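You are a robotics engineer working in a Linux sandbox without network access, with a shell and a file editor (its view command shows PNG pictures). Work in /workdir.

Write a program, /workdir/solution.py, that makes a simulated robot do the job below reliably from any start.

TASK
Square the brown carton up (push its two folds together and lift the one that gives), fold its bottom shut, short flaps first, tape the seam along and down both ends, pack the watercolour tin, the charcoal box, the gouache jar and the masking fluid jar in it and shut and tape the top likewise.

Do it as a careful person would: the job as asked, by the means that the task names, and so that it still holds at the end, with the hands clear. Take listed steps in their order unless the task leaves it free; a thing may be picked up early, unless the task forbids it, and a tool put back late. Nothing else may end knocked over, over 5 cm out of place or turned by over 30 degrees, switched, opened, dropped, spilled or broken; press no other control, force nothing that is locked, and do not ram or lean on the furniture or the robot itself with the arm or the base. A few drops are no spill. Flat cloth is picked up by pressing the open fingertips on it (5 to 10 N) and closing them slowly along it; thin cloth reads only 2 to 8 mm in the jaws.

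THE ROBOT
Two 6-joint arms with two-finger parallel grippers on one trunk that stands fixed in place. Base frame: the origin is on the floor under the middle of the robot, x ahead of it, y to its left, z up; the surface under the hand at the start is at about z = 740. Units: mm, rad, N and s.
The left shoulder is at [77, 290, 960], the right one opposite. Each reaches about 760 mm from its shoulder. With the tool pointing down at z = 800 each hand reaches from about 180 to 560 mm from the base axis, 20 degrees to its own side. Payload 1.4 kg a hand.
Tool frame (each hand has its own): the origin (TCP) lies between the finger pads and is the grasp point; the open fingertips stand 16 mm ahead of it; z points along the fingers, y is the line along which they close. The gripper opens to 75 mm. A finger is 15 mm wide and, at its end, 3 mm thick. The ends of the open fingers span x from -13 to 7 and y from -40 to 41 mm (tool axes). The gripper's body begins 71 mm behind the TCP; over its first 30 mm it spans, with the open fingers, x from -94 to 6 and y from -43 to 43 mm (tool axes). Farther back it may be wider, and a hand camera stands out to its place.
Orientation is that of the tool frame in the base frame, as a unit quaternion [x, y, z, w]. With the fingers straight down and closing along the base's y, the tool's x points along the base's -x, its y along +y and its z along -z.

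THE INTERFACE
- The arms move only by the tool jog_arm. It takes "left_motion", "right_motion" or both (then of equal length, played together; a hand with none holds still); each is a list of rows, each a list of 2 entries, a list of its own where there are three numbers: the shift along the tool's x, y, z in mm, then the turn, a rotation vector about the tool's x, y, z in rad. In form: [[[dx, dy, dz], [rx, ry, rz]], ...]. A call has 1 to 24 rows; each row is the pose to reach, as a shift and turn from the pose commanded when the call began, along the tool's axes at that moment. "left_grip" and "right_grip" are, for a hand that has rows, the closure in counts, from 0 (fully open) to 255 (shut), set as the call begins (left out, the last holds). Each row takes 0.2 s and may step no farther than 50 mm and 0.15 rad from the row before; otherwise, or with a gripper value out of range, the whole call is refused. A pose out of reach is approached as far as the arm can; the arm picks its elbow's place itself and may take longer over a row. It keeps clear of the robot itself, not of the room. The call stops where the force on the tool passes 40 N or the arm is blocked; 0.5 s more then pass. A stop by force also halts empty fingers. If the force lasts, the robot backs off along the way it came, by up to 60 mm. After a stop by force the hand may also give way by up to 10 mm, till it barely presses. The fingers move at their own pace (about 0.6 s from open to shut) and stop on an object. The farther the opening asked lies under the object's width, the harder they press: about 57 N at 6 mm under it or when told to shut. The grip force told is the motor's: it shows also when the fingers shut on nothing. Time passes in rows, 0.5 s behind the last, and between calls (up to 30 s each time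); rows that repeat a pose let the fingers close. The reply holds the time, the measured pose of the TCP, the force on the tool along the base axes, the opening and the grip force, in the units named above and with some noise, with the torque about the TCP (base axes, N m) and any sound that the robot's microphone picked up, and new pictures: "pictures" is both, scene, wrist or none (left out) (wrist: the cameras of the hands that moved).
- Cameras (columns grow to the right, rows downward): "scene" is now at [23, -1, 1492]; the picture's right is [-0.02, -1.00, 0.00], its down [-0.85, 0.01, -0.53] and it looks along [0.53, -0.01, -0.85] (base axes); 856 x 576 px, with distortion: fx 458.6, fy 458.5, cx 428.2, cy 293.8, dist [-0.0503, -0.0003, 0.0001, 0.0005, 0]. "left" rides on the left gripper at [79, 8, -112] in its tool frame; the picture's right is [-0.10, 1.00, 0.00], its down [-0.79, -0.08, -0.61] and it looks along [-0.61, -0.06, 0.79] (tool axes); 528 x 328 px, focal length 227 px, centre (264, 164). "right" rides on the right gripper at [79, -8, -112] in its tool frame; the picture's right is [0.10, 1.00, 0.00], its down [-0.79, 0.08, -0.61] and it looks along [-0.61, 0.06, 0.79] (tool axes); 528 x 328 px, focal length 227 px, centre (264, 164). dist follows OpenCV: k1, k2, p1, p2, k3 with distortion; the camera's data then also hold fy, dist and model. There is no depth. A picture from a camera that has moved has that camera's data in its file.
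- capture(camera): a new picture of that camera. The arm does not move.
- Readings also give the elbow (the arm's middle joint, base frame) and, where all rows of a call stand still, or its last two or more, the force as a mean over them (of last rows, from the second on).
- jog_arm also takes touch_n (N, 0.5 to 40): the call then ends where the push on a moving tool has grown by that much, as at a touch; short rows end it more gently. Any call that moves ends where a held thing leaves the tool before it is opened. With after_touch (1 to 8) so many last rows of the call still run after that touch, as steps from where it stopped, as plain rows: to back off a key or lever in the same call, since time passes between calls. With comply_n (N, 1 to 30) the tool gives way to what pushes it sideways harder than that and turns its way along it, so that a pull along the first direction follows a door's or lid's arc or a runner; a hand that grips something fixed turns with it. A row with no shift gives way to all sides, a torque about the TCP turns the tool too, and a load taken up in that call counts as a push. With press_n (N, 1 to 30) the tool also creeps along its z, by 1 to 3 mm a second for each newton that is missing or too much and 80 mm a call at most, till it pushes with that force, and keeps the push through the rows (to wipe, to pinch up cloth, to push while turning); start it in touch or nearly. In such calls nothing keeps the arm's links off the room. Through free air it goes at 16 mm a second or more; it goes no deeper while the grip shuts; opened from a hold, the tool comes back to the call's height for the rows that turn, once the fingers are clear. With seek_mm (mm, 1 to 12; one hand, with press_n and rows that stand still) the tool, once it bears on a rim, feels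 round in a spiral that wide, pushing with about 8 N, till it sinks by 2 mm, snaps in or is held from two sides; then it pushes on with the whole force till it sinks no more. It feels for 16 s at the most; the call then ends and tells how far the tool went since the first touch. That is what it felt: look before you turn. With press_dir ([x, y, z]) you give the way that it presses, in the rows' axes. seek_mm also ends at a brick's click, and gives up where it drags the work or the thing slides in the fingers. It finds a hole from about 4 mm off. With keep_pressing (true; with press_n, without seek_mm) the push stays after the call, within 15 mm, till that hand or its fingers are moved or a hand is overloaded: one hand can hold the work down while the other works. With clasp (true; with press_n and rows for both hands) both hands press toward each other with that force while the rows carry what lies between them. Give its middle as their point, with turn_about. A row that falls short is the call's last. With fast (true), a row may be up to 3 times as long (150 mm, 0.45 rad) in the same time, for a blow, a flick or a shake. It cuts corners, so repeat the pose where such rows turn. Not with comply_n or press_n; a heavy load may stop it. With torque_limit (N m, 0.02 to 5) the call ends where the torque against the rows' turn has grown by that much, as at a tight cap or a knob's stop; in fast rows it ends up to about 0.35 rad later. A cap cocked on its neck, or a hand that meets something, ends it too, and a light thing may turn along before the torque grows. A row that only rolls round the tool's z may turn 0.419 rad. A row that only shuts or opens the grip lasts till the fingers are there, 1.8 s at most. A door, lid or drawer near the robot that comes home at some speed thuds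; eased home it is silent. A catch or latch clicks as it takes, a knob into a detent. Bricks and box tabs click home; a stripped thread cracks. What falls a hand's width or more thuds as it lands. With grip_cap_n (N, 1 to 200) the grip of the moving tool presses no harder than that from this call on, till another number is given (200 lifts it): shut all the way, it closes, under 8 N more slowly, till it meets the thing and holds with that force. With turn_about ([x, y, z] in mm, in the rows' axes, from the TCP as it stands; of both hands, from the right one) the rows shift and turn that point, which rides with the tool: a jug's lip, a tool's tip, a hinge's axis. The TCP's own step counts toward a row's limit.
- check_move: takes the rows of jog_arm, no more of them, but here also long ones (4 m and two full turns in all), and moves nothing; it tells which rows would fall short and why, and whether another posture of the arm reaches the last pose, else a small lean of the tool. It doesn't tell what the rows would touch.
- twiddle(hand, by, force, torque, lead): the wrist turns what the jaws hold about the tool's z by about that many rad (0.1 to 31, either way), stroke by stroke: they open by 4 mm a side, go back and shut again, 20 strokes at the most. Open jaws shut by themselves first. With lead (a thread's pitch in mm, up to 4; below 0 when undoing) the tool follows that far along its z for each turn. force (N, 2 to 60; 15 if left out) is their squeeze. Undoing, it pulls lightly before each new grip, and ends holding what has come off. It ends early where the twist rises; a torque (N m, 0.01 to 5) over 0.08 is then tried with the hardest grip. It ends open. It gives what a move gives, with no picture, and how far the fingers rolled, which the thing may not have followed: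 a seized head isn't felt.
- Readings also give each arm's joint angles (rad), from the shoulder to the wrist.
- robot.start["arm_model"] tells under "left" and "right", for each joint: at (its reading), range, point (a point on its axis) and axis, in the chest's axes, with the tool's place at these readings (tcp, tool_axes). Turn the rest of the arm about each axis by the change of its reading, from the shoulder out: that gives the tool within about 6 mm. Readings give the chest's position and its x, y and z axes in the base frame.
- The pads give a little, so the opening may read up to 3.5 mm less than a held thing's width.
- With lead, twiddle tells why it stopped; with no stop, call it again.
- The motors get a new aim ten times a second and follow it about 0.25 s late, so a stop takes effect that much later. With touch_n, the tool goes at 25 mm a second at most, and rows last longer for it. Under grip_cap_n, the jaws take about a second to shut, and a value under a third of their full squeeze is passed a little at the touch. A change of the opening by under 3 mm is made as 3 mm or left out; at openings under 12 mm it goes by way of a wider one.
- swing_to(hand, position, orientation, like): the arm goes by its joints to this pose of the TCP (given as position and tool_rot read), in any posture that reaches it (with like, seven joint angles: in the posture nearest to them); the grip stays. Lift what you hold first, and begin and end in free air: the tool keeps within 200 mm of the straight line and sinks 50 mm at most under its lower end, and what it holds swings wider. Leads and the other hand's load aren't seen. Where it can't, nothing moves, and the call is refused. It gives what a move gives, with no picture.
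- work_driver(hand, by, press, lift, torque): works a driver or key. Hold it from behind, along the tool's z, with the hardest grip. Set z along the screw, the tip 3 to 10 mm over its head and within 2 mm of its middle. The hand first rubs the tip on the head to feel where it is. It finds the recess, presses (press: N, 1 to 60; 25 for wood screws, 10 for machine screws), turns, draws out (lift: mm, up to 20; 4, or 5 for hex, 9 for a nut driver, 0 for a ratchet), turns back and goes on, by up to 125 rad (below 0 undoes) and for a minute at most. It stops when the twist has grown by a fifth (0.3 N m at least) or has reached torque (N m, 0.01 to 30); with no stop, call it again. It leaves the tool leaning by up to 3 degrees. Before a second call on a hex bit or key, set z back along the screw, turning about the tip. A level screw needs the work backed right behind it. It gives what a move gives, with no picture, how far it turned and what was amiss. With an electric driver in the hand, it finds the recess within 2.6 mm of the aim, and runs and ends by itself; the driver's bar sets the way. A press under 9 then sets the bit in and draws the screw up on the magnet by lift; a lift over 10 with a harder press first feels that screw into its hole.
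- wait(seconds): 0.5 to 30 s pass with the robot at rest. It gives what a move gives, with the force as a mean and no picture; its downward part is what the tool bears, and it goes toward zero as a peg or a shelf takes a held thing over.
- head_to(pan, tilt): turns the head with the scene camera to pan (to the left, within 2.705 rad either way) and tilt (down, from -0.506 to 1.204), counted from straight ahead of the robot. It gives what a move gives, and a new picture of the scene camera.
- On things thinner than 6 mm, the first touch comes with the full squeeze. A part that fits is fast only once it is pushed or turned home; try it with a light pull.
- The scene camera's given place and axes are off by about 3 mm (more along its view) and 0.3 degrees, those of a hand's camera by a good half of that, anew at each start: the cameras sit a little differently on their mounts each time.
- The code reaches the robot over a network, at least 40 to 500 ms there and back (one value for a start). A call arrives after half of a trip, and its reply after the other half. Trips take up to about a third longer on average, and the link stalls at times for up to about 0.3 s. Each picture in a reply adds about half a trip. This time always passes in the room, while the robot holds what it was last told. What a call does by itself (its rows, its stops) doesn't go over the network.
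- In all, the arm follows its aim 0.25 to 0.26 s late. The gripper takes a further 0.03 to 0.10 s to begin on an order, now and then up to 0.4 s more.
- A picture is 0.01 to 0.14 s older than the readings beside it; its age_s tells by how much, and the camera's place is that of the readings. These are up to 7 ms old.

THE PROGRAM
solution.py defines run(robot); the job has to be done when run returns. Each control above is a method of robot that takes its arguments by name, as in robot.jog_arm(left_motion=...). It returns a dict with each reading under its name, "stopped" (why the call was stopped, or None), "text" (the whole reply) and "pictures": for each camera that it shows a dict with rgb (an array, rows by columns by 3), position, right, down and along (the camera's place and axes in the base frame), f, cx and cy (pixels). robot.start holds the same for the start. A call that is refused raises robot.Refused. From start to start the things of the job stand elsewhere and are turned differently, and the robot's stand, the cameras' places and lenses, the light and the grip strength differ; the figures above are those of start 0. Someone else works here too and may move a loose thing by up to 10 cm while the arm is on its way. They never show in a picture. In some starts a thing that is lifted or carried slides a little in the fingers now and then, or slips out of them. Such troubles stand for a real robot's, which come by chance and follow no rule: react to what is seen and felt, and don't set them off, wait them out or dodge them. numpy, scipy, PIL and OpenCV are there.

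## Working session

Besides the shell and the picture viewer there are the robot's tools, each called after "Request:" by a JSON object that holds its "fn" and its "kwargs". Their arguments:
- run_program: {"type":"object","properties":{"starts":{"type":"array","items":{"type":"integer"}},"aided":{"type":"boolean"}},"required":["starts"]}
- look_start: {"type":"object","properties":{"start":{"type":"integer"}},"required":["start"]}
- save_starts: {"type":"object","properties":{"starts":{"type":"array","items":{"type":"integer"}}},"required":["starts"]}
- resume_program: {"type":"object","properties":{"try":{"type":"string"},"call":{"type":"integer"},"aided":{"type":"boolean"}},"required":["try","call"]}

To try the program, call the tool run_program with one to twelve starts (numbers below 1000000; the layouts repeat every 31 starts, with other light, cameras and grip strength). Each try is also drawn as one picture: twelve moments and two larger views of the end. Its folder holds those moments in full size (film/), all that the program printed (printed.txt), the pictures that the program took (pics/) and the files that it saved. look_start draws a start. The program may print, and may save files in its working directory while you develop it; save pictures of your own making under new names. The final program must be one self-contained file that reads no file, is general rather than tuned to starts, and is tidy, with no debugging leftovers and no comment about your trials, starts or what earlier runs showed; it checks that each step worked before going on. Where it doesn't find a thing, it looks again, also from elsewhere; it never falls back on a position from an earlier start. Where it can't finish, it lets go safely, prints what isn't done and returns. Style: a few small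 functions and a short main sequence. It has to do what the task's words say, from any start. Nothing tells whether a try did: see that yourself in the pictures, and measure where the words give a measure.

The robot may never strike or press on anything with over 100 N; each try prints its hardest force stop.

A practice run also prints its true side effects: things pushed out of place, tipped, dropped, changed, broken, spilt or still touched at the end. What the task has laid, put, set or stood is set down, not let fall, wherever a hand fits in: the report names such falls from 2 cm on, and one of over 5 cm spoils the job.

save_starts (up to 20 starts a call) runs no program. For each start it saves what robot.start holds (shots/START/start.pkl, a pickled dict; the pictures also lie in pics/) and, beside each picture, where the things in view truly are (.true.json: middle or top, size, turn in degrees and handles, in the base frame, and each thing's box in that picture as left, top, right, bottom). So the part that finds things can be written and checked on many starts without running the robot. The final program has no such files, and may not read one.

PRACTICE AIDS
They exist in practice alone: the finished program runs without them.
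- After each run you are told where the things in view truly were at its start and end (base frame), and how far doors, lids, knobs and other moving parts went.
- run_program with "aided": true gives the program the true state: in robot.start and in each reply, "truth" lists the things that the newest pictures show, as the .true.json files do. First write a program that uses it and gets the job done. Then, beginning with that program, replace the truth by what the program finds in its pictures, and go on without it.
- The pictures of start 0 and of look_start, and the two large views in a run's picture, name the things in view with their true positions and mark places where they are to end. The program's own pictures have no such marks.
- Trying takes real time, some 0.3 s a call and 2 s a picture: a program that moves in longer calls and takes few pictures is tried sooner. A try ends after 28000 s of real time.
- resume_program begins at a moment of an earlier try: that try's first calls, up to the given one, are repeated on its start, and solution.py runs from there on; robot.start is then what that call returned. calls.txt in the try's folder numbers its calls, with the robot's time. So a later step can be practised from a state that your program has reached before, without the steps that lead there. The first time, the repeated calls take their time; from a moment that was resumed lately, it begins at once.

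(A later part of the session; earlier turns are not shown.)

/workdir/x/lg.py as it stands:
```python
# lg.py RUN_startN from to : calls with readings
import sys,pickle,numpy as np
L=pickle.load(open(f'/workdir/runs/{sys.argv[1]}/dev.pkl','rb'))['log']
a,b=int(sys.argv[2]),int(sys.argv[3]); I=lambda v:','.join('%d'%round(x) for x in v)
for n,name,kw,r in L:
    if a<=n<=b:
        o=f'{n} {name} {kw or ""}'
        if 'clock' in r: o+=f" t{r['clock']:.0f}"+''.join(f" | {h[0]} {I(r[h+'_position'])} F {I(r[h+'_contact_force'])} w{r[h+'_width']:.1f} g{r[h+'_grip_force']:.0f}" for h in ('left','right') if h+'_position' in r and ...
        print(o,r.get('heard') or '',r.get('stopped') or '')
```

```bash
cd /workdir/src; cat e_things.py f_find.py y_main.py l_pack.py
```

```text
# ---------------------------------------------------------------- the things on the table

def ring(x, y, z, radius):
    return np.array([(x + radius * cos(a), y + radius * sin(a), z) for a in range(0, 360, 20)])


def patch(xs, ys, z):
    return np.array([(x, y, z) for x in xs for y in ys], float)


class Thing:
    """Something on the table: its state begins with x, y and yaw; its marks are convex parts of one colour."""

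    def __init__(self, name, colour, marks, blocks, period, blur):
        self.name, self.colour, self.marks, self.blocks = name, colour, marks, blocks
        self.period, self.blur = period, blur
        self.state, self.level = np.array([450.0, -100, 0]), 0

    @property
    def spread(self):
        return 20, 20, 10 * bool(self.period)

    @property
    def frame(self):
        return up(spot(*self.state[:3]), self.level)

    def expect(self, frame):
        self.state = np.r_[frame[:2, 3], yaw_of(frame), self.state[3:]]

    def parts(self, state):
        return [at(up(spot(*state[:3]), self.level), mark) for mark in self.marks]

    def boxes(self):
        return [Box(self.frame, *block) for block in self.blocks]


def block(length, width, height):
    return (-length / 2, length / 2), (-width / 2, width / 2), (0, height)


class Item(Thing):
    """A thing to pack; its length lies along its x. Each of its stances, the proper one first, gives its size, the
    colour and the shape that it is known by, and its period, which an upright jar has none of."""

    def __init__(self, name, *stances):
        super().__init__(name, None, [], [], 0, 4)
        self.stances, self.weight, self.cap = stances, 0.8, 22
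        self.lie(0)

    def lie(self, stance):
        (length, width, height), self.colour, mark, self.period = self.stances[stance]
        self.length, self.width, self.height, self.middle = length, width, height, (0, 0, height / 2)
        self.marks, self.blocks = [mark], [block(length, width, height)]
        self.rim = patch(np.linspace(-length / 2, length / 2, 5), (-width / 2, width / 2), 5)
        self.bulk = [(x * (length - width) / 2, 0, height / 2, 0.6 * width) for x in (-1, 0, 1)]

    def ways_to_hold(self):
        """Where fingers may take it: the way they come from, the place along it, and a twist and a tilt."""
        if self.period:
            places, most = (0,) + (-20, 20, -38, 38) * (self.length > 90), 28 if self.width < 40 else 21
            return [(Rz(azimuth) @ shift(along), abs(along) / 40, twist, tilt) for azimuth in (0, 180)
                    for along in places for twist in (0, -14, 14, -most, most) for tilt in (0, -12, 12)]
        return [(Rz(azimuth), 0, 0, tilt) for azimuth in range(0, 360, 15) for tilt in (0, -12, 12)]


def flat_item(name, size, colour, label, label_colour):
    """A flat box with a label on top. It may also lie on its face or stand on its edge."""
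    length, width, height = size
    odd = [(size, colour, Box(np.eye(4), *block(*size)).corners(), 180) for size in (size, (length, height, width))]
    return Item(name, (size, label_colour, patch(*block(*label, 0)[:2], height), 180), *odd)


def jar(name, width, colour):
    """A jar with a coloured lid. It may also lie on its side."""
    lid = np.vstack([ring(0, 0, z, 21.3) for z in (28.5, 42)])
    return Item(name, ((width, width, 42), colour, lid, 0),
                ((42, width, width), colour, at(shift(-21, 0, width / 2) @ Ry(90), lid), 360))


class Gun(Thing):
    """The tape gun, with the handle toward its -x."""

    ROLLER = np.array([141.5, -50.5, 29])

    def __init__(self):
        super().__init__("tape gun", None, [], [], 360, 8)
        self.width, self.height, self.weight, self.middle, self.cap = 22.5, 39, 3.2, (20, 0, 29), 200
        self.bulk = [(36 + x, 9 + y, 29, 36) for x in (-20, 20) for y in (-20, 20)]
        self.bulk += [(125, -42, 29, 34), (-60, -17, 27, 20), (-135, -17, 27, 20)]
        self.lie(0)

    def lie(self, stance):
        """It lies on its side, or else (-1) stands on its roll and the end of its handle, with the plate toward -y."""
        handle = Box(np.eye(4), (-151, -24), (-27, -8.5), (11.5, 42.5)).corners()
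        self.colour, self.marks = "red", [ring(36.3, 9.3, 52.5, 36), handle]
        self.blocks = [((-20, 92), (-46, 64), (0, 58)), ((-153, -20), (-29, -6), (0, 46)),
                       ((60, 155), (-64, -15), (0, 58))]
        if stance < 0:
            edge = shift(z=55) @ Ry(-21) @ Rx(-90) @ shift(-36.3, -9.3, -28)
            rolls = [np.vstack([ring(x, y, z, radius) for z in (4, 52)])
                     for x, y, radius in ((36.3, 9.3, 55), (*self.ROLLER[:2], 12.5))]
            self.colour, self.marks = "hot", [at(edge, part) for part in (handle, *rolls)]
            self.blocks = [((-190, -50), (-20, 20), (0, 75)), ((-55, 100), (-30, 30), (0, 160))]

    def ways_to_hold(self):
        return [(shift(along, -17.5) @ Rz(azimuth), cost, 0, tilt)
                for along, cost in ((-72, 0), (-52, 0.3), (-95, 1.5), (-120, 4))
                for azimuth in (0, 180) for tilt in (0, -12, 12, -22, 22)]


class Carton(Thing):
    """State: x, y, yaw and its shape. That is the angle between its walls; how far the flaps at its near or upper end
    are folded in (the short ones at +y and -y, the long one at +x or on top, the other long one); and the quarter
    turns that it has been tipped: 0 it lies, 1 its bottom is up, 2 it lies taped, 3 it stands on its bottom."""

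    LENGTH, WIDTH, FLAP, BOARD = 200, 140, 70, 3.6

    def __init__(self):
        super().__init__("carton", "card", [], [], 180, 10)
        self.state = np.array([450.0, -200, 0, 2, 0, 0, 0, 0, 0])

    def middle(self, state):
        """The height of the walls' middle."""
        return {1: 121, 3: 53}.get(state[8], self.WIDTH / 2 * sin(state[3]) + self.BOARD)

    @property
    def top(self):
        """A frame in the middle of the standing carton's upper end, as high as that is when shut."""
        return up(self.frame, self.middle(self.state) + 53)

    def panels(self, state):
        """Walls and flaps. Lying, the tube's axis is the carton's x; standing, its z."""
        side = self.WIDTH * np.array([-cos(state[3]), sin(state[3])])
        b = -(side + [self.LENGTH, 0]) / 2
        a, c, d = b + [self.LENGTH, 0], b + side, -b
        walls = (a, d, 47, state[4]), (c, b, 47, state[5]), (d, c, 51, state[6]), (b, a, 51, state[7])
        half, panels = self.BOARD / 2, []
        for start, end, hinge, fold in walls:
            length = np.linalg.norm(end - start)
            wall = shift(0, *start) @ Rx(np.degrees(np.arctan2(*(end - start)[::-1]))) @ shift(z=-half)
            flap = (0, self.FLAP), (2, length - 2), (-half, half)
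            panels += [(wall, (-hinge, hinge), (0, length), (-half, half)),
                       (wall @ shift(-hinge) @ Ry(180 + fold), *flap),
                       (wall @ shift(hinge) @ Ry(-90 * (state[8] > 1)), *flap)]
        frame = spot(*state[:3]) @ shift(z=self.middle(state)) @ Ry(state[8] % 2 * 90)
        return [Box(frame @ T, *extent) for T, *extent in panels]

    def parts(self, state):
        return [panel.corners() for panel in self.panels(state)]

    def boxes(self):
        return self.panels(self.state)


def the_things():
    things = (Carton(), Gun(), flat_item("watercolour tin", (115, 50, 22), "blue", (105, 39.5), "not blue"),
              flat_item("charcoal box", (110, 36, 26), "black", (100, 28.5), "light"),
              jar("gouache jar", 45, "yellow"), jar("masking fluid jar", 41, "pink"))
    return {thing.name: thing for thing in things}


ITEMS = "watercolour tin", "charcoal box", "gouache jar", "masking fluid jar"
FLAT_ITEMS = ITEMS[:2]


# ---------------------------------------------------------------- finding things

def match(views, thing, guess, spread, least=0.4):
    """Fit a thing to the views; gives its state and the share that matches of its outline in sight, which counts
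    as no less than a given part of the whole."""
    state, counts = fit(lambda x: [(view, view.camera, thing.parts(x), thing.colour) for view in views],
                        guess, np.pad(spread, (0, len(guess) - len(spread))), (12, 8, 5, 3, 3))
    matched, seen = np.sum(counts, 0)
    whole = len(outline(views[0], views[0].camera, thing.parts(state)))
    return state, matched / max(seen, least * whole, 8)


def sight(rig, name, views, spread=None, reach=130, enough=0.62):
    """Update a thing from the views: where it should be, or else within reach of there. Tells how well it matches."""
    thing = rig.things[name]
    spread = thing.spread if spread is None else spread
    state, share = match(views, thing, thing.state, spread) if name in rig.known else (None, 0)
    low = np.maximum(thing.state[:2] - reach, (rig.front, -420 if name in ITEMS else -760))
    high = np.minimum(thing.state[:2] + reach, (rig.front + 470, rig.left_edge - 10))
    yaws = thing.state[2] + (np.arange(-thing.period / 2, thing.period / 2, 4) if thing.period else np.zeros(1))
    taken = rig.gun.boxes() if name in ITEMS and "tape gun" in rig.known else []
    taken += [Box(rig.carton.frame, *block(220, 280, 99))] * (name == "tape gun")
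    needed, least = share + 0.1 * (share >= enough), 0.85 if name == "tape gun" and name in rig.known else 0.4
    for view in views:
        if share < 0.8 and reach:
            guess = np.r_[search(view, thing, yaws, low, high, taken), thing.state[3:]]
            found = match(views, thing, guess, spread, least)
            if found[1] >= max(needed, share):
                state, share = found
    twins = [rig.things[other] for other in FLAT_ITEMS if name in FLAT_ITEMS and other != name
             and (other in rig.known or rig.things[other].level)]
    if share < enough or any(np.hypot(*(state[:2] - twin.state[:2])) < 25 for twin in twins):
        return 0
    thing.state = state
    rig.known.add(name)
    return share


def judge(rig, *shapes):
    """Find the carton, and tell which of the shapes fits it best; the first is the likeliest."""
    rig.stand_aside()
    carton, view, place, results = rig.carton, rig.look(), rig.carton.state[:3], []
    for shape in shapes:
        carton.state = np.r_[place, shape]
        share = sight(rig, "carton", [view], (20, 20, 10, 6 * (shape[0] > 10)), reach=250)
        results.append((share * (1 if results else 1.04), carton.state))
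        spy(rig, "judge", (share, *carton.state))
    best = int(np.argmax([share for share, _ in results]))
    share, carton.state = results[best]
    if not share:
        find(rig, "carton")
    return best


def find(rig, name, spread=None):
    """Look for a thing: from the head, then with the arms out of the way, then from the hands."""
    if not sight(rig, name, [rig.look()], spread):
        rig.stand_aside()
        if not sight(rig, name, [rig.look()], spread, reach=600):
            middle = np.r_[rig.things[name].state[:2], TABLE]
            for arm in rig.arms:
                for posture in outlooks(rig, arm, middle, 2):
                    rig.travel({arm: posture})
                    if sight(rig, name, [rig.look(arm)], spread, reach=300):
                        return rig.things[name]
                rig.travel({arm: ASIDE})
            rig.known -= {name} - {"carton"}
            raise Trouble(f"the {name} can't be found")
    return rig.things[name]


def approach(rig, name, choose, grips=None, spread=None):
    """Go to the poses that choose() gives first, and look from there; starts anew if the thing has moved."""
    thing = rig.things[name]
    for _ in range(4):
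        choice = choose()
        before = thing.frame
        widths = grips if isinstance(grips, dict) else {arm: grips for arm in choice[0] if grips is not None}
        rig.travel(choice[0], widths, hold=2)
        views = [rig.look(arm) for arm, goal in choice[0].items() if goal is not ASIDE] + [rig.look()]
        seen = sight(rig, name, views, spread, reach=0)
        if not seen:
            find(rig, name, spread)
        if near(before, thing.frame, 12, 0.15):
            if not seen:
                rig.travel(choice[0])
            return choice
        spy(rig, "moved", (name, apart(before, thing.frame)))
    raise Trouble(f"the {name} doesn't stay where it is seen")


def outlooks(rig, arm, middle, count):
    """Postures, as unlike as can be, in which the hand's camera looks at a point from its own side."""
    random, found = np.random.default_rng(1), []
    for distance in np.linspace(270, 720, 2500):
        way = heading(random.uniform(-110, 30) * arm.side, random.uniform(35, 88))
        eye = shift(*(middle - way * distance)) @ pointing(way, x=np.cross(UP, way))
        T = eye @ Rz(random.uniform(-100, 100)) @ Rx(-8) @ inv(arm.camera)
        if arm.slack(T) > 0.2 and 850 < T[2, 3] < 1080:
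            found.append(arm.solve(T))
    found = np.array(found)
    centres, radii = arm.balls(found)
    own_side = (arm.side * (centres[..., 1] - np.clip(middle[1], -120, 0)) - radii).min(-1) > 15
    found = found[own_side & (arm.clearance(found, rig.boxes()) > 45)][:90]
    chosen = list(found[:1])
    while 0 < len(chosen) < count:
        chosen.append(found[np.linalg.norm(found[:, None] - chosen, axis=2).min(1).argmax()])
    order = [arm.q]
    while chosen:
        order.append(chosen.pop(int(np.linalg.norm(chosen - order[-1], axis=1).argmin())))
    return order[1:]


def face_carton(view, carton):
    """Turn the flat carton's frame so that its +y points to the fold next to the slits in its upper side."""
    def brightness(y):
        strips = [[(x, y + dy, 11) for x in (-105, -90, -75, -60, 60, 75, 90, 105)] for dy in range(-8, 9)]
        return view.sample(view.colours["light"], view.project(at(carton.frame, strips))).mean(1).min()

    carton.state[2] = wrap(carton.state[2] + 180 * (brightness(-33) < brightness(33)))


def survey(rig):
    """Find the table, the leaflet that stands on it, and the things of the job."""
    rig.stand_aside()
    rig.call("head_to", pan=-0.08, tilt=1.0)
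    view = rig.look()
    rig.front, rig.left_edge = table_edges(view)
    page = np.vstack([patch([0], (-210, 210), 0), patch([150], (-210, 210), 265)])
    leaflet = Thing("leaflet", "paper", [page], [], 360, 10)
    leaflet.state[:2] = rig.front + 400, -200
    sheet = spot(*search(view, leaflet, np.arange(-24, 25, 2), (rig.front + 300, -450), (rig.front + 520, 0)))
    rig.fixed.append(Box(sheet @ Ry(29.5), (-4, 200), (-215, 215), (-10, 310)))
    rig.back = at(sheet, patch([0], (-210, 210), 0))[:, 0].min()
    rig.gun.state[1] = -500
    for name in rig.things:
        if not sight(rig, name, [view], reach=450):
            find(rig, name)
    face_carton(view, rig.carton)
    clutter = clutter_edge(view, rig.front, rig.gun.state[1] - 135)
    rig.fixed.append(Box(np.eye(4), (rig.front + 85, 1200), (-1500, clutter + 15), (0, 930)))
    rig.work = spot(max(410, rig.front + 70), np.clip(rig.gun.state[1] + 420, -125, -40))
    return view


def calibrate(rig, head_view):
    """Fit the arms' joint offsets and the cameras' mounts to views of the things from many postures."""
    middle, shots = np.r_[rig.carton.state[:2], TABLE], []
    for postures in zip(*(outlooks(rig, arm, middle, 6) for arm in rig.arms)):
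        rig.travel(dict(zip(rig.arms, postures)), hold=4)
        shots += [(rig.look(arm), arm, arm.q) for arm in rig.arms]
    things = list(rig.things.values())

    def nudge(x):
        return shift(*x[:3]) @ turn(x[3:])

    def own(x, arm):
        return np.split(x[6:21] if arm is rig.left else x[21:36], (6, 9))

    def scene(x, count):
        cameras = [(head_view, head_view.camera @ nudge(x[:6]))]
        for view, arm, q in shots:
            offset, base, mount = own(x, arm)
            cameras.append((view, shift(*base) @ links(arm.side, q + offset)[-1] @ arm.camera @ nudge(mount)))
        places = x[36:].reshape(-1, 3)[:count]
        parts = [thing.parts(np.r_[place, thing.state[3:]]) for place, thing in zip(places, things)]
        return [(view, camera, p, thing.colour) for view, camera in cameras for p, thing in zip(parts, things)]

    arm_spread = [0.012, 0.012, 0.015, 0.04, 0.03, 0.05, 10, 4, 3] + [1.5] * 3 + [0.003] * 3
    guess = np.concatenate([np.zeros(36)] + [thing.state[:3] for thing in things])
    spread = np.concatenate([[3, 3, 4] + [0.005] * 3, arm_spread, arm_spread] + [thing.spread for thing in things])
    x, _ = fit(lambda x: scene(x, 1), guess, spread * (np.arange(len(guess)) < 39), (40, 28, 18, 10, 6))
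    x, counts = fit(lambda x: scene(x, len(things)), guess, spread, (8, 5, 3, 3), x)
    matched, seen = np.sum(counts[::len(things)], 0)
    if matched < 0.8 * seen:
        raise Trouble("the views of the hands and the head don't agree")
    rig.head = rig.head @ nudge(x[:6])
    for arm in rig.arms:
        arm.offset, base, mount = own(x, arm)
        arm.base, arm.camera = shift(*base), arm.camera @ nudge(mount)
        arm.goal = arm.frames(arm.want)[-1]
    rig.fixed[1].span[0, 1] = 165 + max(0, *(arm.base[0, 3] for arm in rig.arms))
    for place, thing in zip(x[36:].reshape(-1, 3), things):
        thing.state[:3] = place




# ---------------------------------------------------------------- the job

TRIES = 6


def draw_back(rig, arm):
    """Pull the fingers out along their length, and lift the hand, as far as there is room."""
    backs = [arm.goal @ shift(z=-back) for back in (50, 25, 0)]
    ways = [[T, up(T, share * max(30, 950 - T[2, 3]))] for share in (1, 0.6, 0.3, 0) for T in backs]
    for way in ways:
        postures = np.array([arm.q, *map(arm.solve, way)])
        gaps = arm.clearance(postures, rig.fixed, rig.other(arm))
        if min(map(arm.slack, way)) > 0 and gaps.min() >= min(5, gaps[0] - 1):
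            with contextlib.suppress(Trouble):
                return rig.move({arm: way}, step=15)
            arm.rest()


def let_go(rig):
    """Stop pushing, draw the hands clear, put back what they hold, and take them out of the way."""
    for arm in rig.arms:
        arm.rest()
        if arm.held and not holds(arm):
            if arm.held.name not in rig.known:
                arm.held.state[:2] = (arm.pose @ inv(arm.grasp))[:2, 3]
            arm.held = None
    pinching = {arm: min(arm.width + 10, 75) for arm in rig.arms if arm.squeeze > 15 and arm.width > 1 and not arm.held}
    rig.move({arm: arm.goal for arm in rig.arms}, hold=3, grips=pinching)
    for arm in sorted(rig.arms, key=lambda arm: -arm.goal[2, 3]):
        draw_back(rig, arm)
        rig.confirm(arm)
    for arm in rig.arms:
        if arm.held:
            rig.travel({rig.other(arm): ASIDE})
            put(rig, arm, arm.held.frame)
    rig.stand_aside()


def attempt(rig, step, *arguments):
    """Do a step; after a trouble, let go, look at everything anew and try again."""
    for tries in range(TRIES):
        try:
            if tries:
                let_go(rig)
            if rig.work is not None:
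                refresh(rig)
            return step(rig, *arguments)
        except Trouble as trouble:
            print(f"Trouble: {trouble}.")
            if tries == TRIES - 1:
                raise


def get_ready(rig):
    calibrate(rig, survey(rig))


def closing(end):
    return [(f"folding the short {end} flaps", fold_short_flaps), (f"folding the long {end} flaps", fold_long_flaps),
            (f"taping the {end}", tape_seam)]


STEPS = [("finding the things", get_ready),
         ("squaring the carton up", square_up),
         ("standing it bottom up", tip_over, 1),
         *closing("bottom"),
         ("turning it back", swivel, 0),
         ("laying it on its side", tip_over, 2),
         ("standing it on its bottom", tip_over, 3),
         ("opening its top", open_short_flaps),
         ("bringing it to the right hand", lead_by_flap, packing_place),
         *((f"packing the {name}", pack, name) for name in ITEMS),
         ("bringing it back to the middle", lead_by_flap, work_place),
         *closing("top"),
         ("putting the tape gun back", return_gun)]


def run(robot):
    rig = Rig(robot)
    for number, (_, step, *arguments) in enumerate(STEPS):
        try:
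            attempt(rig, step, *arguments)
        except Trouble:
            print("Not done:", "; ".join(name for name, *_ in STEPS[number:]))
            with contextlib.suppress(Trouble):
                let_go(rig)
            return
    print("The carton is packed and taped.")


# ---------------------------------------------------------------- packing

# Each item's place across the carton, its height, where along it the fingers hold it, and the hand's tilt.
# The jars stand on the flat things, since the short flaps sweep the carton's ends.
SLOTS = {"watercolour tin": (31, 8, -10, 16), "charcoal box": (-34, 8, -10, 16),
         "gouache jar": (31, 30, 0, 12), "masking fluid jar": (-33, 34, 0, 12)}


def work_place(rig):
    return rig.work


def packing_place(rig):
    """Where the carton's length points to the right shoulder, which lets the upright hand fit in."""
    x, y = max(410, rig.front + 105), -185
    return spot(x, y, np.degrees(np.arctan2(y + 300, x - 60)) - 90)


def upright_grasp(rig, name, frame):
    """How the right hand can take an item for packing if it lies at this frame: the room it has, and its pose."""
    item = rig.things[name]
    held = shift(SLOTS[name][2], 0, 21 if item.period else 38) @ pointing(-UP, x=-X)
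    poses = [Rz(azimuth) @ held for azimuth in range(0, 360, 180 if item.period else 30)]
    gaps = [room(rig, rig.right, frame @ T, name) for T in poses]
    best = int(np.argmax([min(gap, 15) + 5 * min(rig.right.slack(frame @ T), 0.5) for gap, T in zip(gaps, poses)]))
    return gaps[best], poses[best], held


def handover_places(rig, name):
    near = [entry for entry in free_places(rig, name) if np.hypot(*(entry[1][:2, 3] - (60, -300))) < 475]
    return list(itertools.islice((entry for entry in near[:500] if upright_grasp(rig, name, entry[1])[0] > 12), 60))


def pack(rig, name):
    """Bring an item within the right hand's reach, and set it down in its place in the carton."""
    item, hand, (across, level, _, tilt) = rig.things[name], rig.right, SLOTS[name]

    def choose():
        if upright_grasp(rig, name, item.frame)[0] < 2:
            if not handover_places(rig, name):
                clear(rig, [HANDOVER], 0)
            move_thing(rig, name, lambda: handover_places(rig, name), bring_near)
        _, shut, held = upright_grasp(rig, name, item.frame)
        return {hand: hover(item.frame @ shut), rig.left: ASIDE}, shut, held

    def over_slot(rise):
        lifted = shift(across, 0, level + item.width / 2 * sin(tilt))
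        return rig.carton.frame @ lifted @ Ry(-tilt * np.sign(across)) @ shift(z=rise) @ Rz(90) @ hand.grasp

    def over_flap():
        return shift(*rig.carton.frame[:3, :3] @ (0, -50, 83 - level)) @ over_slot(100)

    if item.level:
        return
    pick(rig, hand, name, *approach(rig, name, choose, 75)[1:])
    approach(rig, "carton", lambda: [{hand: over_flap()}])
    rig.move({hand: over_slot(108 - level)}, settle=1)
    check_hold(hand)
    spy(rig, "mouth", 0)
    rig.move({hand: over_slot(0)}, step=12, hold=2)
    spy(rig, "slot", 0)
    check_hold(hand)
    hand.held = None
    rig.grip({hand: item.width + 9})
    rig.move({hand: [over_slot(108 - level), over_flap()]}, step=18)
    item.expect(rig.carton.frame @ shift(across) @ Rz(90))
    if not shows_in_carton(rig, name, level):
        raise Trouble(f"the {name} doesn't show in the carton")
```

```bash
cd /workdir/src; cat h_square.py i_turn.py j_flaps.py; cat ../x/ed.py ../x/all.py
```

```text
# ---------------------------------------------------------------- squaring the carton up

def flat_way(rig):
    """The frames that the flat carton passes as it is slid, and then turned, to where both hands reach its folds."""
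    now = rig.carton.frame
    depth = max(121 * cos(a) + 172 * abs(sin(a)) for a in np.linspace(0, yaw_of(now), 7))
    middle = min(rig.work[0, 3], rig.back - depth - 20), np.clip(rig.gun.state[1] + 370, -230, -85)
    slid, turned = spot(*middle, yaw_of(now)), spot(*middle)
    return [blend(A, B, s) for A, B in ((now, slid), (slid, turned)) for s in np.linspace(0, 1, 7)]


def work_zone(rig):
    """The room that the standing carton takes as it is turned, and what it will put out of reach behind it."""
    behind = [Box(np.eye(4), (x, 1000), (-400, y), (0, 999)) for x, y in ((690, 0), (520, -70))]
    return [Box(rig.work @ Rz(yaw), (-75, 75), (-105, 105), (0, 240)) for yaw in (-15, 0, 20, 40, 60, 80)] + behind


def flat_zone(rig):
    """The room that the flat carton takes on its way, and the left hand at its fold."""
    way = flat_way(rig)
    return [Box(F, (-121, 121), (-172, 172), (0, 15)) for F in way] + [Box(way[-1], (-10, 100), (0, 280), (0, 99))]


def place_flat(rig):
    """Clear the items away and slide the flat carton into place: with both hands, where the left one reaches it."""
    def choose():
        frames = [F for F in flat_way(rig) if abs(wrap(yaw_of(F) - rig.carton.state[2])) < 45]
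        halfway = inv(blend(frames[0], frames[-1], 0.5))[:3, :3]
        poses = {arm: touching(rig, arm, "carton", halfway @ (-10, 95 * arm.side, 11), frames) for arm in rig.arms}
        if any(T is None for T in poses.values()):
            frames = frames[:7]
            poses = {rig.right: touching(rig, rig.right, "carton", (0, 0, 11), frames)}
        if poses[rig.right] is None:
            raise Trouble("no hand can slide the carton")
        return {arm: hover(frames[0] @ poses[arm]) if arm in poses else ASIDE for arm in rig.arms}, poses, frames

    for _ in range(6):
        clear(rig, work_zone(rig) + flat_zone(rig), 10)
        if near(rig.carton.frame, flat_way(rig)[-1], 15, 0.13):
            return
        _, poses, frames = approach(rig, "carton", choose, 75)
        drag(rig, "carton", poses, frames, 6)
        rig.carton.expect(frames[-1])
        find(rig, "carton")
    raise Trouble("the flat carton can't be slid into place")


def feel_table(rig, poses):
    """Touch the table with the shut fingertips, and correct the arms' heights by it."""
    rig.move(poses, step=12)
    rig.move({arm: up(T, 730 - at(T, TIP)[2]) for arm, T in poses.items()}, step=5, hold=2)
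    for arm in poses:
        arm.base = up(arm.base, TABLE - at(arm.pose, patch((-13, 7), (-3, 3), 16))[:, 2].min())
        arm.goal = arm.frames(arm.want)[-1]


def open_up(rig):
    """Push the two folds together, lift the right one, and bend the walls past square so that they spring back to it.

    A fold gives only when pushed on its seam. With one finger on the table, each hand's upper finger is just that
    high."""
    carton, left, right = rig.carton, rig.left, rig.right
    edge = {left: (0, -3, 16), right: (0, 6.5, 16)}

    def finger(arm, y, z, tilt):
        return fingertip(carton.frame, (0, y, z), Rx(-arm.side * tilt) @ pointing(-UP, y=Y), edge[arm])

    def at_folds(gap, height=0):
        return {left: finger(left, 170.5 + gap, 3 + height, 30), right: finger(right, -170.5 - gap, 8.5 + height, 40)}

    def on_wall(angle, radius, gap):
        inward, height = arc(angle - 90, radius, gap)
        return finger(right, inward - 30, height + 3.6, 40)

    def squeeze(angle, force, down):
        diagonal = carton.frame[:3, :3] @ unit([0, 200 + 140 * cos(angle), -140 * sin(angle)])
        return {left: -max(force - 6, 0.6 * force) * diagonal * (1, 1, 0) - down * UP,
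                right: force * diagonal - 2 * UP * (angle == 0)}

    def shear(*stages):
        for angle, force, radius, gap, tilt in stages:
            rig.move({left: finger(left, 170.5, 6 * sin(tilt), tilt), right: on_wall(angle, radius, gap)},
                     squeeze(angle, force, 5 + force / 5), step=8)
            spy(rig, "square", angle)
        return np.linalg.norm(at(left.pose, edge[left]) - at(right.pose, edge[right]))

    approach(rig, "carton", lambda: [at_folds(15, 55)], {left: 0, right: 7})
    feel_table(rig, at_folds(15, 8))
    rig.move(at_folds(15, 8), step=12)
    rig.move(at_folds(9, 1), step=5, settle=1)
    rig.move(at_folds(0), squeeze(0, 3, 1), step=5)
    rig.move(at_folds(0), squeeze(0, 3, 10))
    rig.move(at_folds(0), squeeze(0, 24, 10))
    flat = shear((7, 28, 140, 0, 30))
    if shear((13, 24, 140, 0, 30), (20, 17, 140, 0, 30), (30, 12, 140, 0, 30), (42, 9, 140, 0, 30)) > flat - 3:
        shear((7, 10, 140, 0, 30))
        rig.relax(at_folds(15, 8), step=8)
        raise Trouble("the folds don't give")
    shear((60, 6, 140, 0, 30), (80, 4, 138, 1, 36), (95, 2, 135, 2, 45), (110, 1.5, 130, 2, 52), (120, 1, 124, 2, 54))
    rig.relax({left: [finger(left, 205, 40, 54), finger(left, 280, 180, 50)]})
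    rig.move({right: [on_wall(angle, 118, 2) for angle in (130, 140, 150)]}, step=10, hold=2)
    spy(rig, "square", 150)
    rig.relax({right: [finger(right, y, z, 40) for y, z in ((45, 112), (15, 147), (-20, 187))]}, step=15)
    carton.expect(carton.frame @ shift(y=72))


def square_up(rig):
    for _ in range(3):
        shape = judge(rig, *((angle, 0, 0, 0, 0, 0) for angle in (2, 85, 60, 40, 22)))
        if rig.carton.state[3] > 72:
            return
        if shape:
            break
        place_flat(rig)
        open_up(rig)
    raise Trouble("the carton isn't square")


# ---------------------------------------------------------------- moving the carton between both hands

def clasping(rig, frame, pitches, toes, gap=0):
    """Both hands with their fingers aslant on the end walls, on either side of a frame's origin."""
    poses = {}
    for arm, pitch, toe in zip(rig.arms, pitches, toes):
        along = heading(0, pitch)
        hand = pointing(sin(toe) * along - arm.side * cos(toe) * Y, x=np.cross(Y, along))
        contact = -1, -9 * np.sign(hand[:3, 1] @ along), 14
        poses[arm] = arm.eased(fingertip(frame, (0, arm.side * (103 + gap), 0), hand, contact))
    return poses


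def above(rig, frame, pitches, toes):
    """Both hands clear of the end walls and looking at them."""
    return clasping(rig, up(frame, 60), np.where(np.greater(pitches, 90), 60, pitches), np.add(toes, 10), 40)


def standing_clasp(rig, frame, lift=0):
    """The frame between the fingertips, and the hands' pitches and toes, that hold the standing carton at a frame."""
    turned = np.clip(yaw_of(frame) / 55, 0, 1)
    steeper = max(0, 380 - frame[0, 3]) / 2.5
    pitches = 45 + steeper + (40 if rig.carton.state[8] == 3 else 15) * turned, 40 + steeper - 12 * turned
    return up(frame, rig.carton.top[2, 3] - TABLE - 37 + lift), pitches, (50 + 8 * turned,) * 2


def carry(rig, way, force):
    """Clasp the carton and move it. way() lists the frames between the fingertips, with the hands' pitches and toes."""
    def squeeze(frame):
        return rig.both(lambda side: -side * force * frame[:3, 1])

    clear(rig, work_zone(rig), 0)
    approach(rig, "carton", lambda: [above(rig, *way()[0])], 12)
    stages = way()
    rig.move(clasping(rig, *stages[0], 14), settle=1)
    rig.move(clasping(rig, *stages[0]), step=5, hold=0)
    rig.move(clasping(rig, *stages[0]), squeeze(stages[0][0]), hold=2)
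    for stage in stages[1:]:
        rig.move(clasping(rig, *stage), squeeze(stage[0]), step=12, hold=0)
        spy(rig, "carry", 0)
        if np.linalg.norm(at(rig.left.pose, TIP) - at(rig.right.pose, TIP)) < 180:
            raise Trouble("the carton has slipped from between the hands")
    rig.relax(clasping(rig, *stages[-1], 25), step=12)
    rig.move(above(rig, *stages[-1]))


def tip_over(rig, turns):
    """Give the carton a quarter turn away from the robot: in the air at first, then about its far edge on the table."""
    carton = rig.carton

    def way():
        corners = at(inv(carton.frame), np.vstack(carton.parts(carton.state)))
        pivot = corners[:, 2].max() - 37
        ahead = corners[:, 0].max()
        edges = carton.frame @ shift(ahead), rig.work @ shift(-carton.middle(carton.state))
        stages = (0, 0), (0, 14), (15, 17), (30, 19), (45, 17), (58, 10), (68, 2), (79, -1), (90, -3)
        return [(up(blend(*edges, min(angle / 58, 1)), lift) @ shift(*at(Ry(angle), (-ahead, 0, pivot))),
                 [24 + 74 * min(angle / 72, 1)] * 2, (48, 48)) for angle, lift in stages]

    shapes = [(88, 0, 0, 0, 0, turns), (88, *[90 * (turns == 2)] * 4, turns - 1)]
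    for _ in range(3):
        if judge(rig, *shapes) == 0:
            return
        if carton.state[0] < 375:
            swivel(rig, 0)
        carry(rig, way, 10)
        carton.expect(rig.work)
    raise Trouble("the carton can't be tipped over")


def swivel(rig, yaw):
    """Slide the standing carton to the work place, turned by this angle."""
    carton, goal = rig.carton, rig.work @ Rz(yaw)

    def way():
        stages = [(0, 0)] + [(share, 4) for share in np.linspace(0, 1, 6)[1:]] + [(1, -1)]
        return [standing_clasp(rig, blend(carton.frame, goal, share), lift) for share, lift in stages]

    for _ in range(3):
        if near(carton.frame, goal, 22, 0.14):
            return
        carry(rig, way, 7.5)
        carton.expect(goal)
        find(rig, "carton")
    raise Trouble("the carton can't be turned")


def lead_by_flap(rig, place):
    """Slide and turn the open carton with the right hand, by its near long flap."""
    carton, hand, goal = rig.carton, rig.right, place(rig)

    def pinch(frame):
        inward, height = arc(carton.state[7], 54, 0)
        return frame @ shift(inward - 72, 0, carton.top[2, 3] - TABLE + height) @ lean(0, 25, x=-Y)

    for _ in range(3):
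        if near(carton.frame, goal, 22, 0.14):
            return
        approach(rig, "carton", lambda: [{hand: up(pinch(carton.frame), 65), rig.left: ASIDE}], 50)
        rig.move({hand: pinch(carton.frame)}, step=15)
        rig.grip({hand: 0})
        if not 1 < hand.width < 8:
            raise Trouble("the fingers missed the flap")
        way = [pinch(blend(carton.frame, goal, share)) for share in np.linspace(0, 1, 8)]
        rig.move({hand: way}, step=14, angle=0.07, settle=1)
        rig.grip({hand: 50})
        rig.move({hand: up(pinch(goal), 65)})
        carton.expect(goal)
        find(rig, "carton")
    raise Trouble("the carton can't be slid into place")


# ---------------------------------------------------------------- the flaps

SHORT, LONG = 4, 6


def arc(angle, radius, gap):
    """How far inward and upward of its hinge a point lies that keeps a gap behind a folded flap."""
    return radius * sin(angle) - gap * cos(angle), radius * cos(angle) + gap * sin(angle)


def at_short_flaps(rig, inward, height, tilt, roll=0):
    """Both hands at the short flaps. A roll of 90 turns the fingers' straight backs to the end walls."""
    def pose(side):
        hand = lean(15 - roll / 18, -side * tilt, x=heading(180 - side * roll, 0))
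        return fingertip(rig.carton.top, (roll / 4 - 12, side * (101 - inward), height - 6), hand, (-3, 0, 16))

    return rig.both(pose)


def on_short_flaps(rig, angle, force):
    return rig.both(lambda side: force * rig.carton.frame[:3, :3] @ (0, -side * cos(angle), -sin(angle)))


def flaps_at(rig, pair, *angles):
    """Look at the carton; tells whether both flaps of a pair stand at the first of the angles rather than another."""
    shapes = np.tile(rig.carton.state[3:], (len(angles) ** 2, 1))
    shapes[:, pair - 3:pair - 1] = list(itertools.product(angles, repeat=2))
    return judge(rig, *shapes) == 0


def open_short_flaps(rig):
    """Bend the short flaps outward, to make room for the hand."""
    flaps_at(rig, SHORT, 0, -57)
    approach(rig, "carton", lambda: [at_short_flaps(rig, 26, 110, 10)], 0)
    rig.move(at_short_flaps(rig, 24, 55, 10), settle=1)
    for angle, force in ((0, 1), (-25, 3), (-55, 4), (-85, 4), (-112, 4)):
        rig.move(at_short_flaps(rig, *arc(angle, 55, -4), 10), on_short_flaps(rig, angle, -force), step=12, hold=0)
    spy(rig, "open", 0)
    rig.relax(at_short_flaps(rig, *arc(-60, 55, -4), 10), step=15, hold=0)
    rig.move(at_short_flaps(rig, -15, 105, 10))
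    if not flaps_at(rig, SHORT, -57, 0):
        raise Trouble("a short flap doesn't stay open")


def true_up(rig):
    """Pinch both short flaps with the hands held square, which squares the standing carton's walls."""
    def astride(height):
        return rig.both(lambda side: rig.carton.top @ shift(0, side * 102, height) @ lean(35, 0))

    approach(rig, "carton", lambda: [astride(105)], 50)
    rig.move(astride(46), step=15, settle=1)
    rig.grip(dict.fromkeys(rig.arms, 0))
    rig.move(astride(46), settle=1)
    spy(rig, "true", 0)
    rig.grip(dict.fromkeys(rig.arms, 50))
    rig.move(astride(105))
    judge(rig, (86, *rig.carton.state[4:]))
    if abs(rig.carton.state[3] - 90) > 8:
        raise Trouble("the carton's walls are askew")


def fold_short_flaps(rig):
    """Fold both short flaps in, and so far down that they spring back to level."""
    def at_angle(angle, gap=0):
        tilt = np.interp(angle, (-60, 0, 100, 120, 140, 165), (55, 36, 36, 32, 26, 16))
        roll = np.interp(angle, (10, 90), (0, 90))
        gap += 2 + 3 * cos(roll) + 10 * sin(roll) * abs(cos(angle + tilt))
        return *arc(angle, np.interp(angle, (-30, 40), (47, 56)), gap), tilt, roll

    start = -57 * (rig.carton.state[8] == 3)
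    flaps_at(rig, SHORT, start, -25, 92)
    if abs(rig.carton.state[3] - 90) > 5.5 and not rig.carton.state[4:6].any():
        true_up(rig)
    outward, low, tilt, _ = at_angle(start, 19)
    approach(rig, "carton", lambda: [at_short_flaps(rig, outward - 22, low + 30, tilt)], 0)
    rig.move(at_short_flaps(rig, outward, low, tilt), settle=1)
    for angle in *np.linspace(start, 120, 7), 140, 155, 165:
        rig.move(at_short_flaps(rig, *at_angle(angle)), on_short_flaps(rig, angle, 3.5 * (angle > start)),
                 step=12, angle=0.14, hold=2 * (angle == 165))
    spy(rig, "shorts", 0)
    if max(np.hypot(*(arm.pose - arm.goal)[1:3, 3]) for arm in rig.arms) > 16:
        raise Trouble("the short flaps don't go down")
    for angle, force in ((140, 2), (115, 1), (92, 0)):
        rig.move(at_short_flaps(rig, *at_angle(angle)), on_short_flaps(rig, angle, force), step=7, hold=0)
    rig.move(at_short_flaps(rig, 35, 90, 40, 90))
    spy(rig, "shorts", 1)
    if not flaps_at(rig, SHORT, 92, -40):
        raise Trouble("a short flap doesn't stay shut")


def fold_long_flaps(rig):
    """Fold both long flaps down at once; they spring half way back.

    The fingertips slide on the card, so each pushes square to its flap, and the carton is watched since it shifts."""
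    carton = rig.carton

    def at_flap(side, inward, height, along):
        return fingertip(carton.top, (side * (inward - 71), side * along, height - 2), lean(20, -side * 54, x=side * Y))

    def at_flaps(*point):
        return rig.both(lambda side: at_flap(side, *point))

    def reached(arm):
        x, _, z = at(inv(carton.top) @ arm.pose, (0, 0, 16))
        return np.degrees(np.arctan2(arm.side * x + 71, z + 2) + 6 / max(np.hypot(arm.side * x + 71, z + 2), 30))

    def fold_to(angle, angles, forces):
        across = {arm: carton.frame[:3, :3] @ (arm.side * cos(a), 0, -sin(a)) for arm, a in angles.items()}
        along, low = np.interp(angle, (0, 50, 90), (-9, 0, 7)), np.interp(angle, (25, 45, 58, 75), (0, 8, 8, 0))
        rig.move(rig.both(lambda side: at_flap(side, *arc(angle, 54 - low * (side > 0), 6), along)),
                 {arm: forces[arm] * across[arm] for arm in rig.arms}, step=10)
        spy(rig, "longs", (round(angle), *(round(reached(arm)) for arm in rig.arms), *carton.state[:3].round()))
        return {arm: (arm.goal - arm.pose)[:3, 3] @ across[arm] for arm in rig.arms}

    flaps_at(rig, LONG, 0, 40)
    if not near(carton.frame, rig.work, 35, 0.2):
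        swivel(rig, 0)
    approach(rig, "carton", lambda: [at_flaps(-24, 98, 20)], 0)
    rig.move(at_flaps(-22, 56, -9), settle=1)
    place = carton.frame
    for angle, force in (0, 1), (8, 4), (18, 5.5), (30, 6.5):
        forces = dict.fromkeys(rig.arms, force)
        lags = fold_to(angle, dict.fromkeys(rig.arms, angle), forces)
    for _ in range(12):
        carton.state[6:8] = np.clip([reached(rig.right), reached(rig.left)], 0, 90)
        sight(rig, "carton", [rig.look()], (8, 5, 3, 0, 0, 0, 6, 6), reach=0)
        if not near(carton.frame, place, 20, 0.21):
            raise Trouble("the carton slides away under the long flaps")
        angles = {arm: reached(arm) for arm in rig.arms}
        if min(angles.values()) > 82:
            break
        aim = min(min(angles.values()) + 15, 93)
        forces = {arm: np.clip(forces[arm] + 0.15 * lags[arm], 3, 11) for arm in rig.arms}
        lags = fold_to(aim, {arm: (angles[arm] + aim) / 2 for arm in rig.arms}, forces)
        if max(apart(arm.pose, arm.goal)[0] for arm in rig.arms) > 30:
            raise Trouble("the long flaps jam")
    else:
        raise Trouble("the long flaps don't go down")
    fold_to(93, dict.fromkeys(rig.arms, 88), dict.fromkeys(rig.arms, 8))
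    rig.relax(at_flaps(42, 78, 18), step=12, hold=0)
    rig.move(at_flaps(25, 90, 110))
    if not flaps_at(rig, LONG, 50, 0):
        raise Trouble("a long flap doesn't stay bent")
def sub(p,*pairs):
    s=open('/workdir/src/'+p.replace('.py','')+'.py').read()
    for a,b in zip(pairs[::2],pairs[1::2]):
        if isinstance(a,tuple):
            i=s.index(a[0]); j=s.index(a[1],i+1) if a[1] else len(s); s=s[:i]+b+s[j:]
        else:
            assert s.count(a)==1,(p,a,s.count(a)); s=s.replace(a,b)
    open('/workdir/src/'+p.replace('.py','')+'.py','w').write(s)
def experiment(rig):
    job(rig, 99)
```

```bash
cd /workdir; ls runs | tail -15; d=$(ls -d runs/088*600*); grep -n -E "^STEP|Trouble|MOVED" $d/log.txt | head -60; cd x; python3 lg.py $(basename $d) 476 484 l
```

```text
087_start524
087_start525
087_start526
088_start513
088_start591
088_start593
088_start594
088_start600
088_start601
088_start604
088_start607
088_start608
088_start617
088_start618
088_start619
2:STEP 0 get_ready
6:STEP 1 square_up
15:Trouble: the gouache jar has been moved.
17:Trouble: the fingers don't get round the gouache jar.
50:STEP 2 tip_over 1
66:STEP 3 fold_short_flaps
87:STEP 4 fold_long_flaps
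110:STEP 5 tape_seam
153:STEP 6 swivel 0
163:STEP 7 tip_over 2
179:STEP 8 tip_over 3
195:STEP 9 open_short_flaps
208:STEP 10 lead_by_flap
212:STEP 11 pack watercolour tin
218:Trouble: a move ended early: stopped in row 6 (left hand): the force on the tool passed its limit at 40 N (the readings are from after the stop); the commanded pose is now the measured one.
219:Trouble: no hand can move the watercolour tin.
220:Trouble: no hand gets at the watercolour tin.
221:Trouble: no hand gets at the watercolour tin.
222:Trouble: no hand gets at the watercolour tin.
223:Trouble: no hand gets at the watercolour tin.
224:ERR Trouble('no hand gets at the watercolour tin') ['experiment:2288', 'job:2257', 'attempt:2062', 'pack:2000', 'approach:921', 'choose:1987', 'move_thing:1193', 'approach:921', 'choose:1186', 'bring_near:1217', 'shove:1288', 'approach:921', 'choose:1284']
476 capture {'camera': 'left'}  
477 capture {'camera': 'scene'}  
478 jog_arm  t868 | l 729,66,831 F -5,2,2 w75.1 g0  
479 jog_arm  t869 | l 711,66,795 F 5,-2,-1 w75.1 g0  
480 capture {'camera': 'left'}  
481 capture {'camera': 'scene'}  
482 jog_arm  t872 | l 727,58,816 F -8,1,4 w75.1 g0  stopped in row 6 (left hand): the force on the tool passed its limit at 40 N (the readings are from after the stop); the commanded pose is now the measured one
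483 jog_arm  t873 | l 717,63,784 F -3,0,0 w75.1 g0  
484 jog_arm  t875 | l 717,62,784 F -3,1,-1 w75.1 g0  
```

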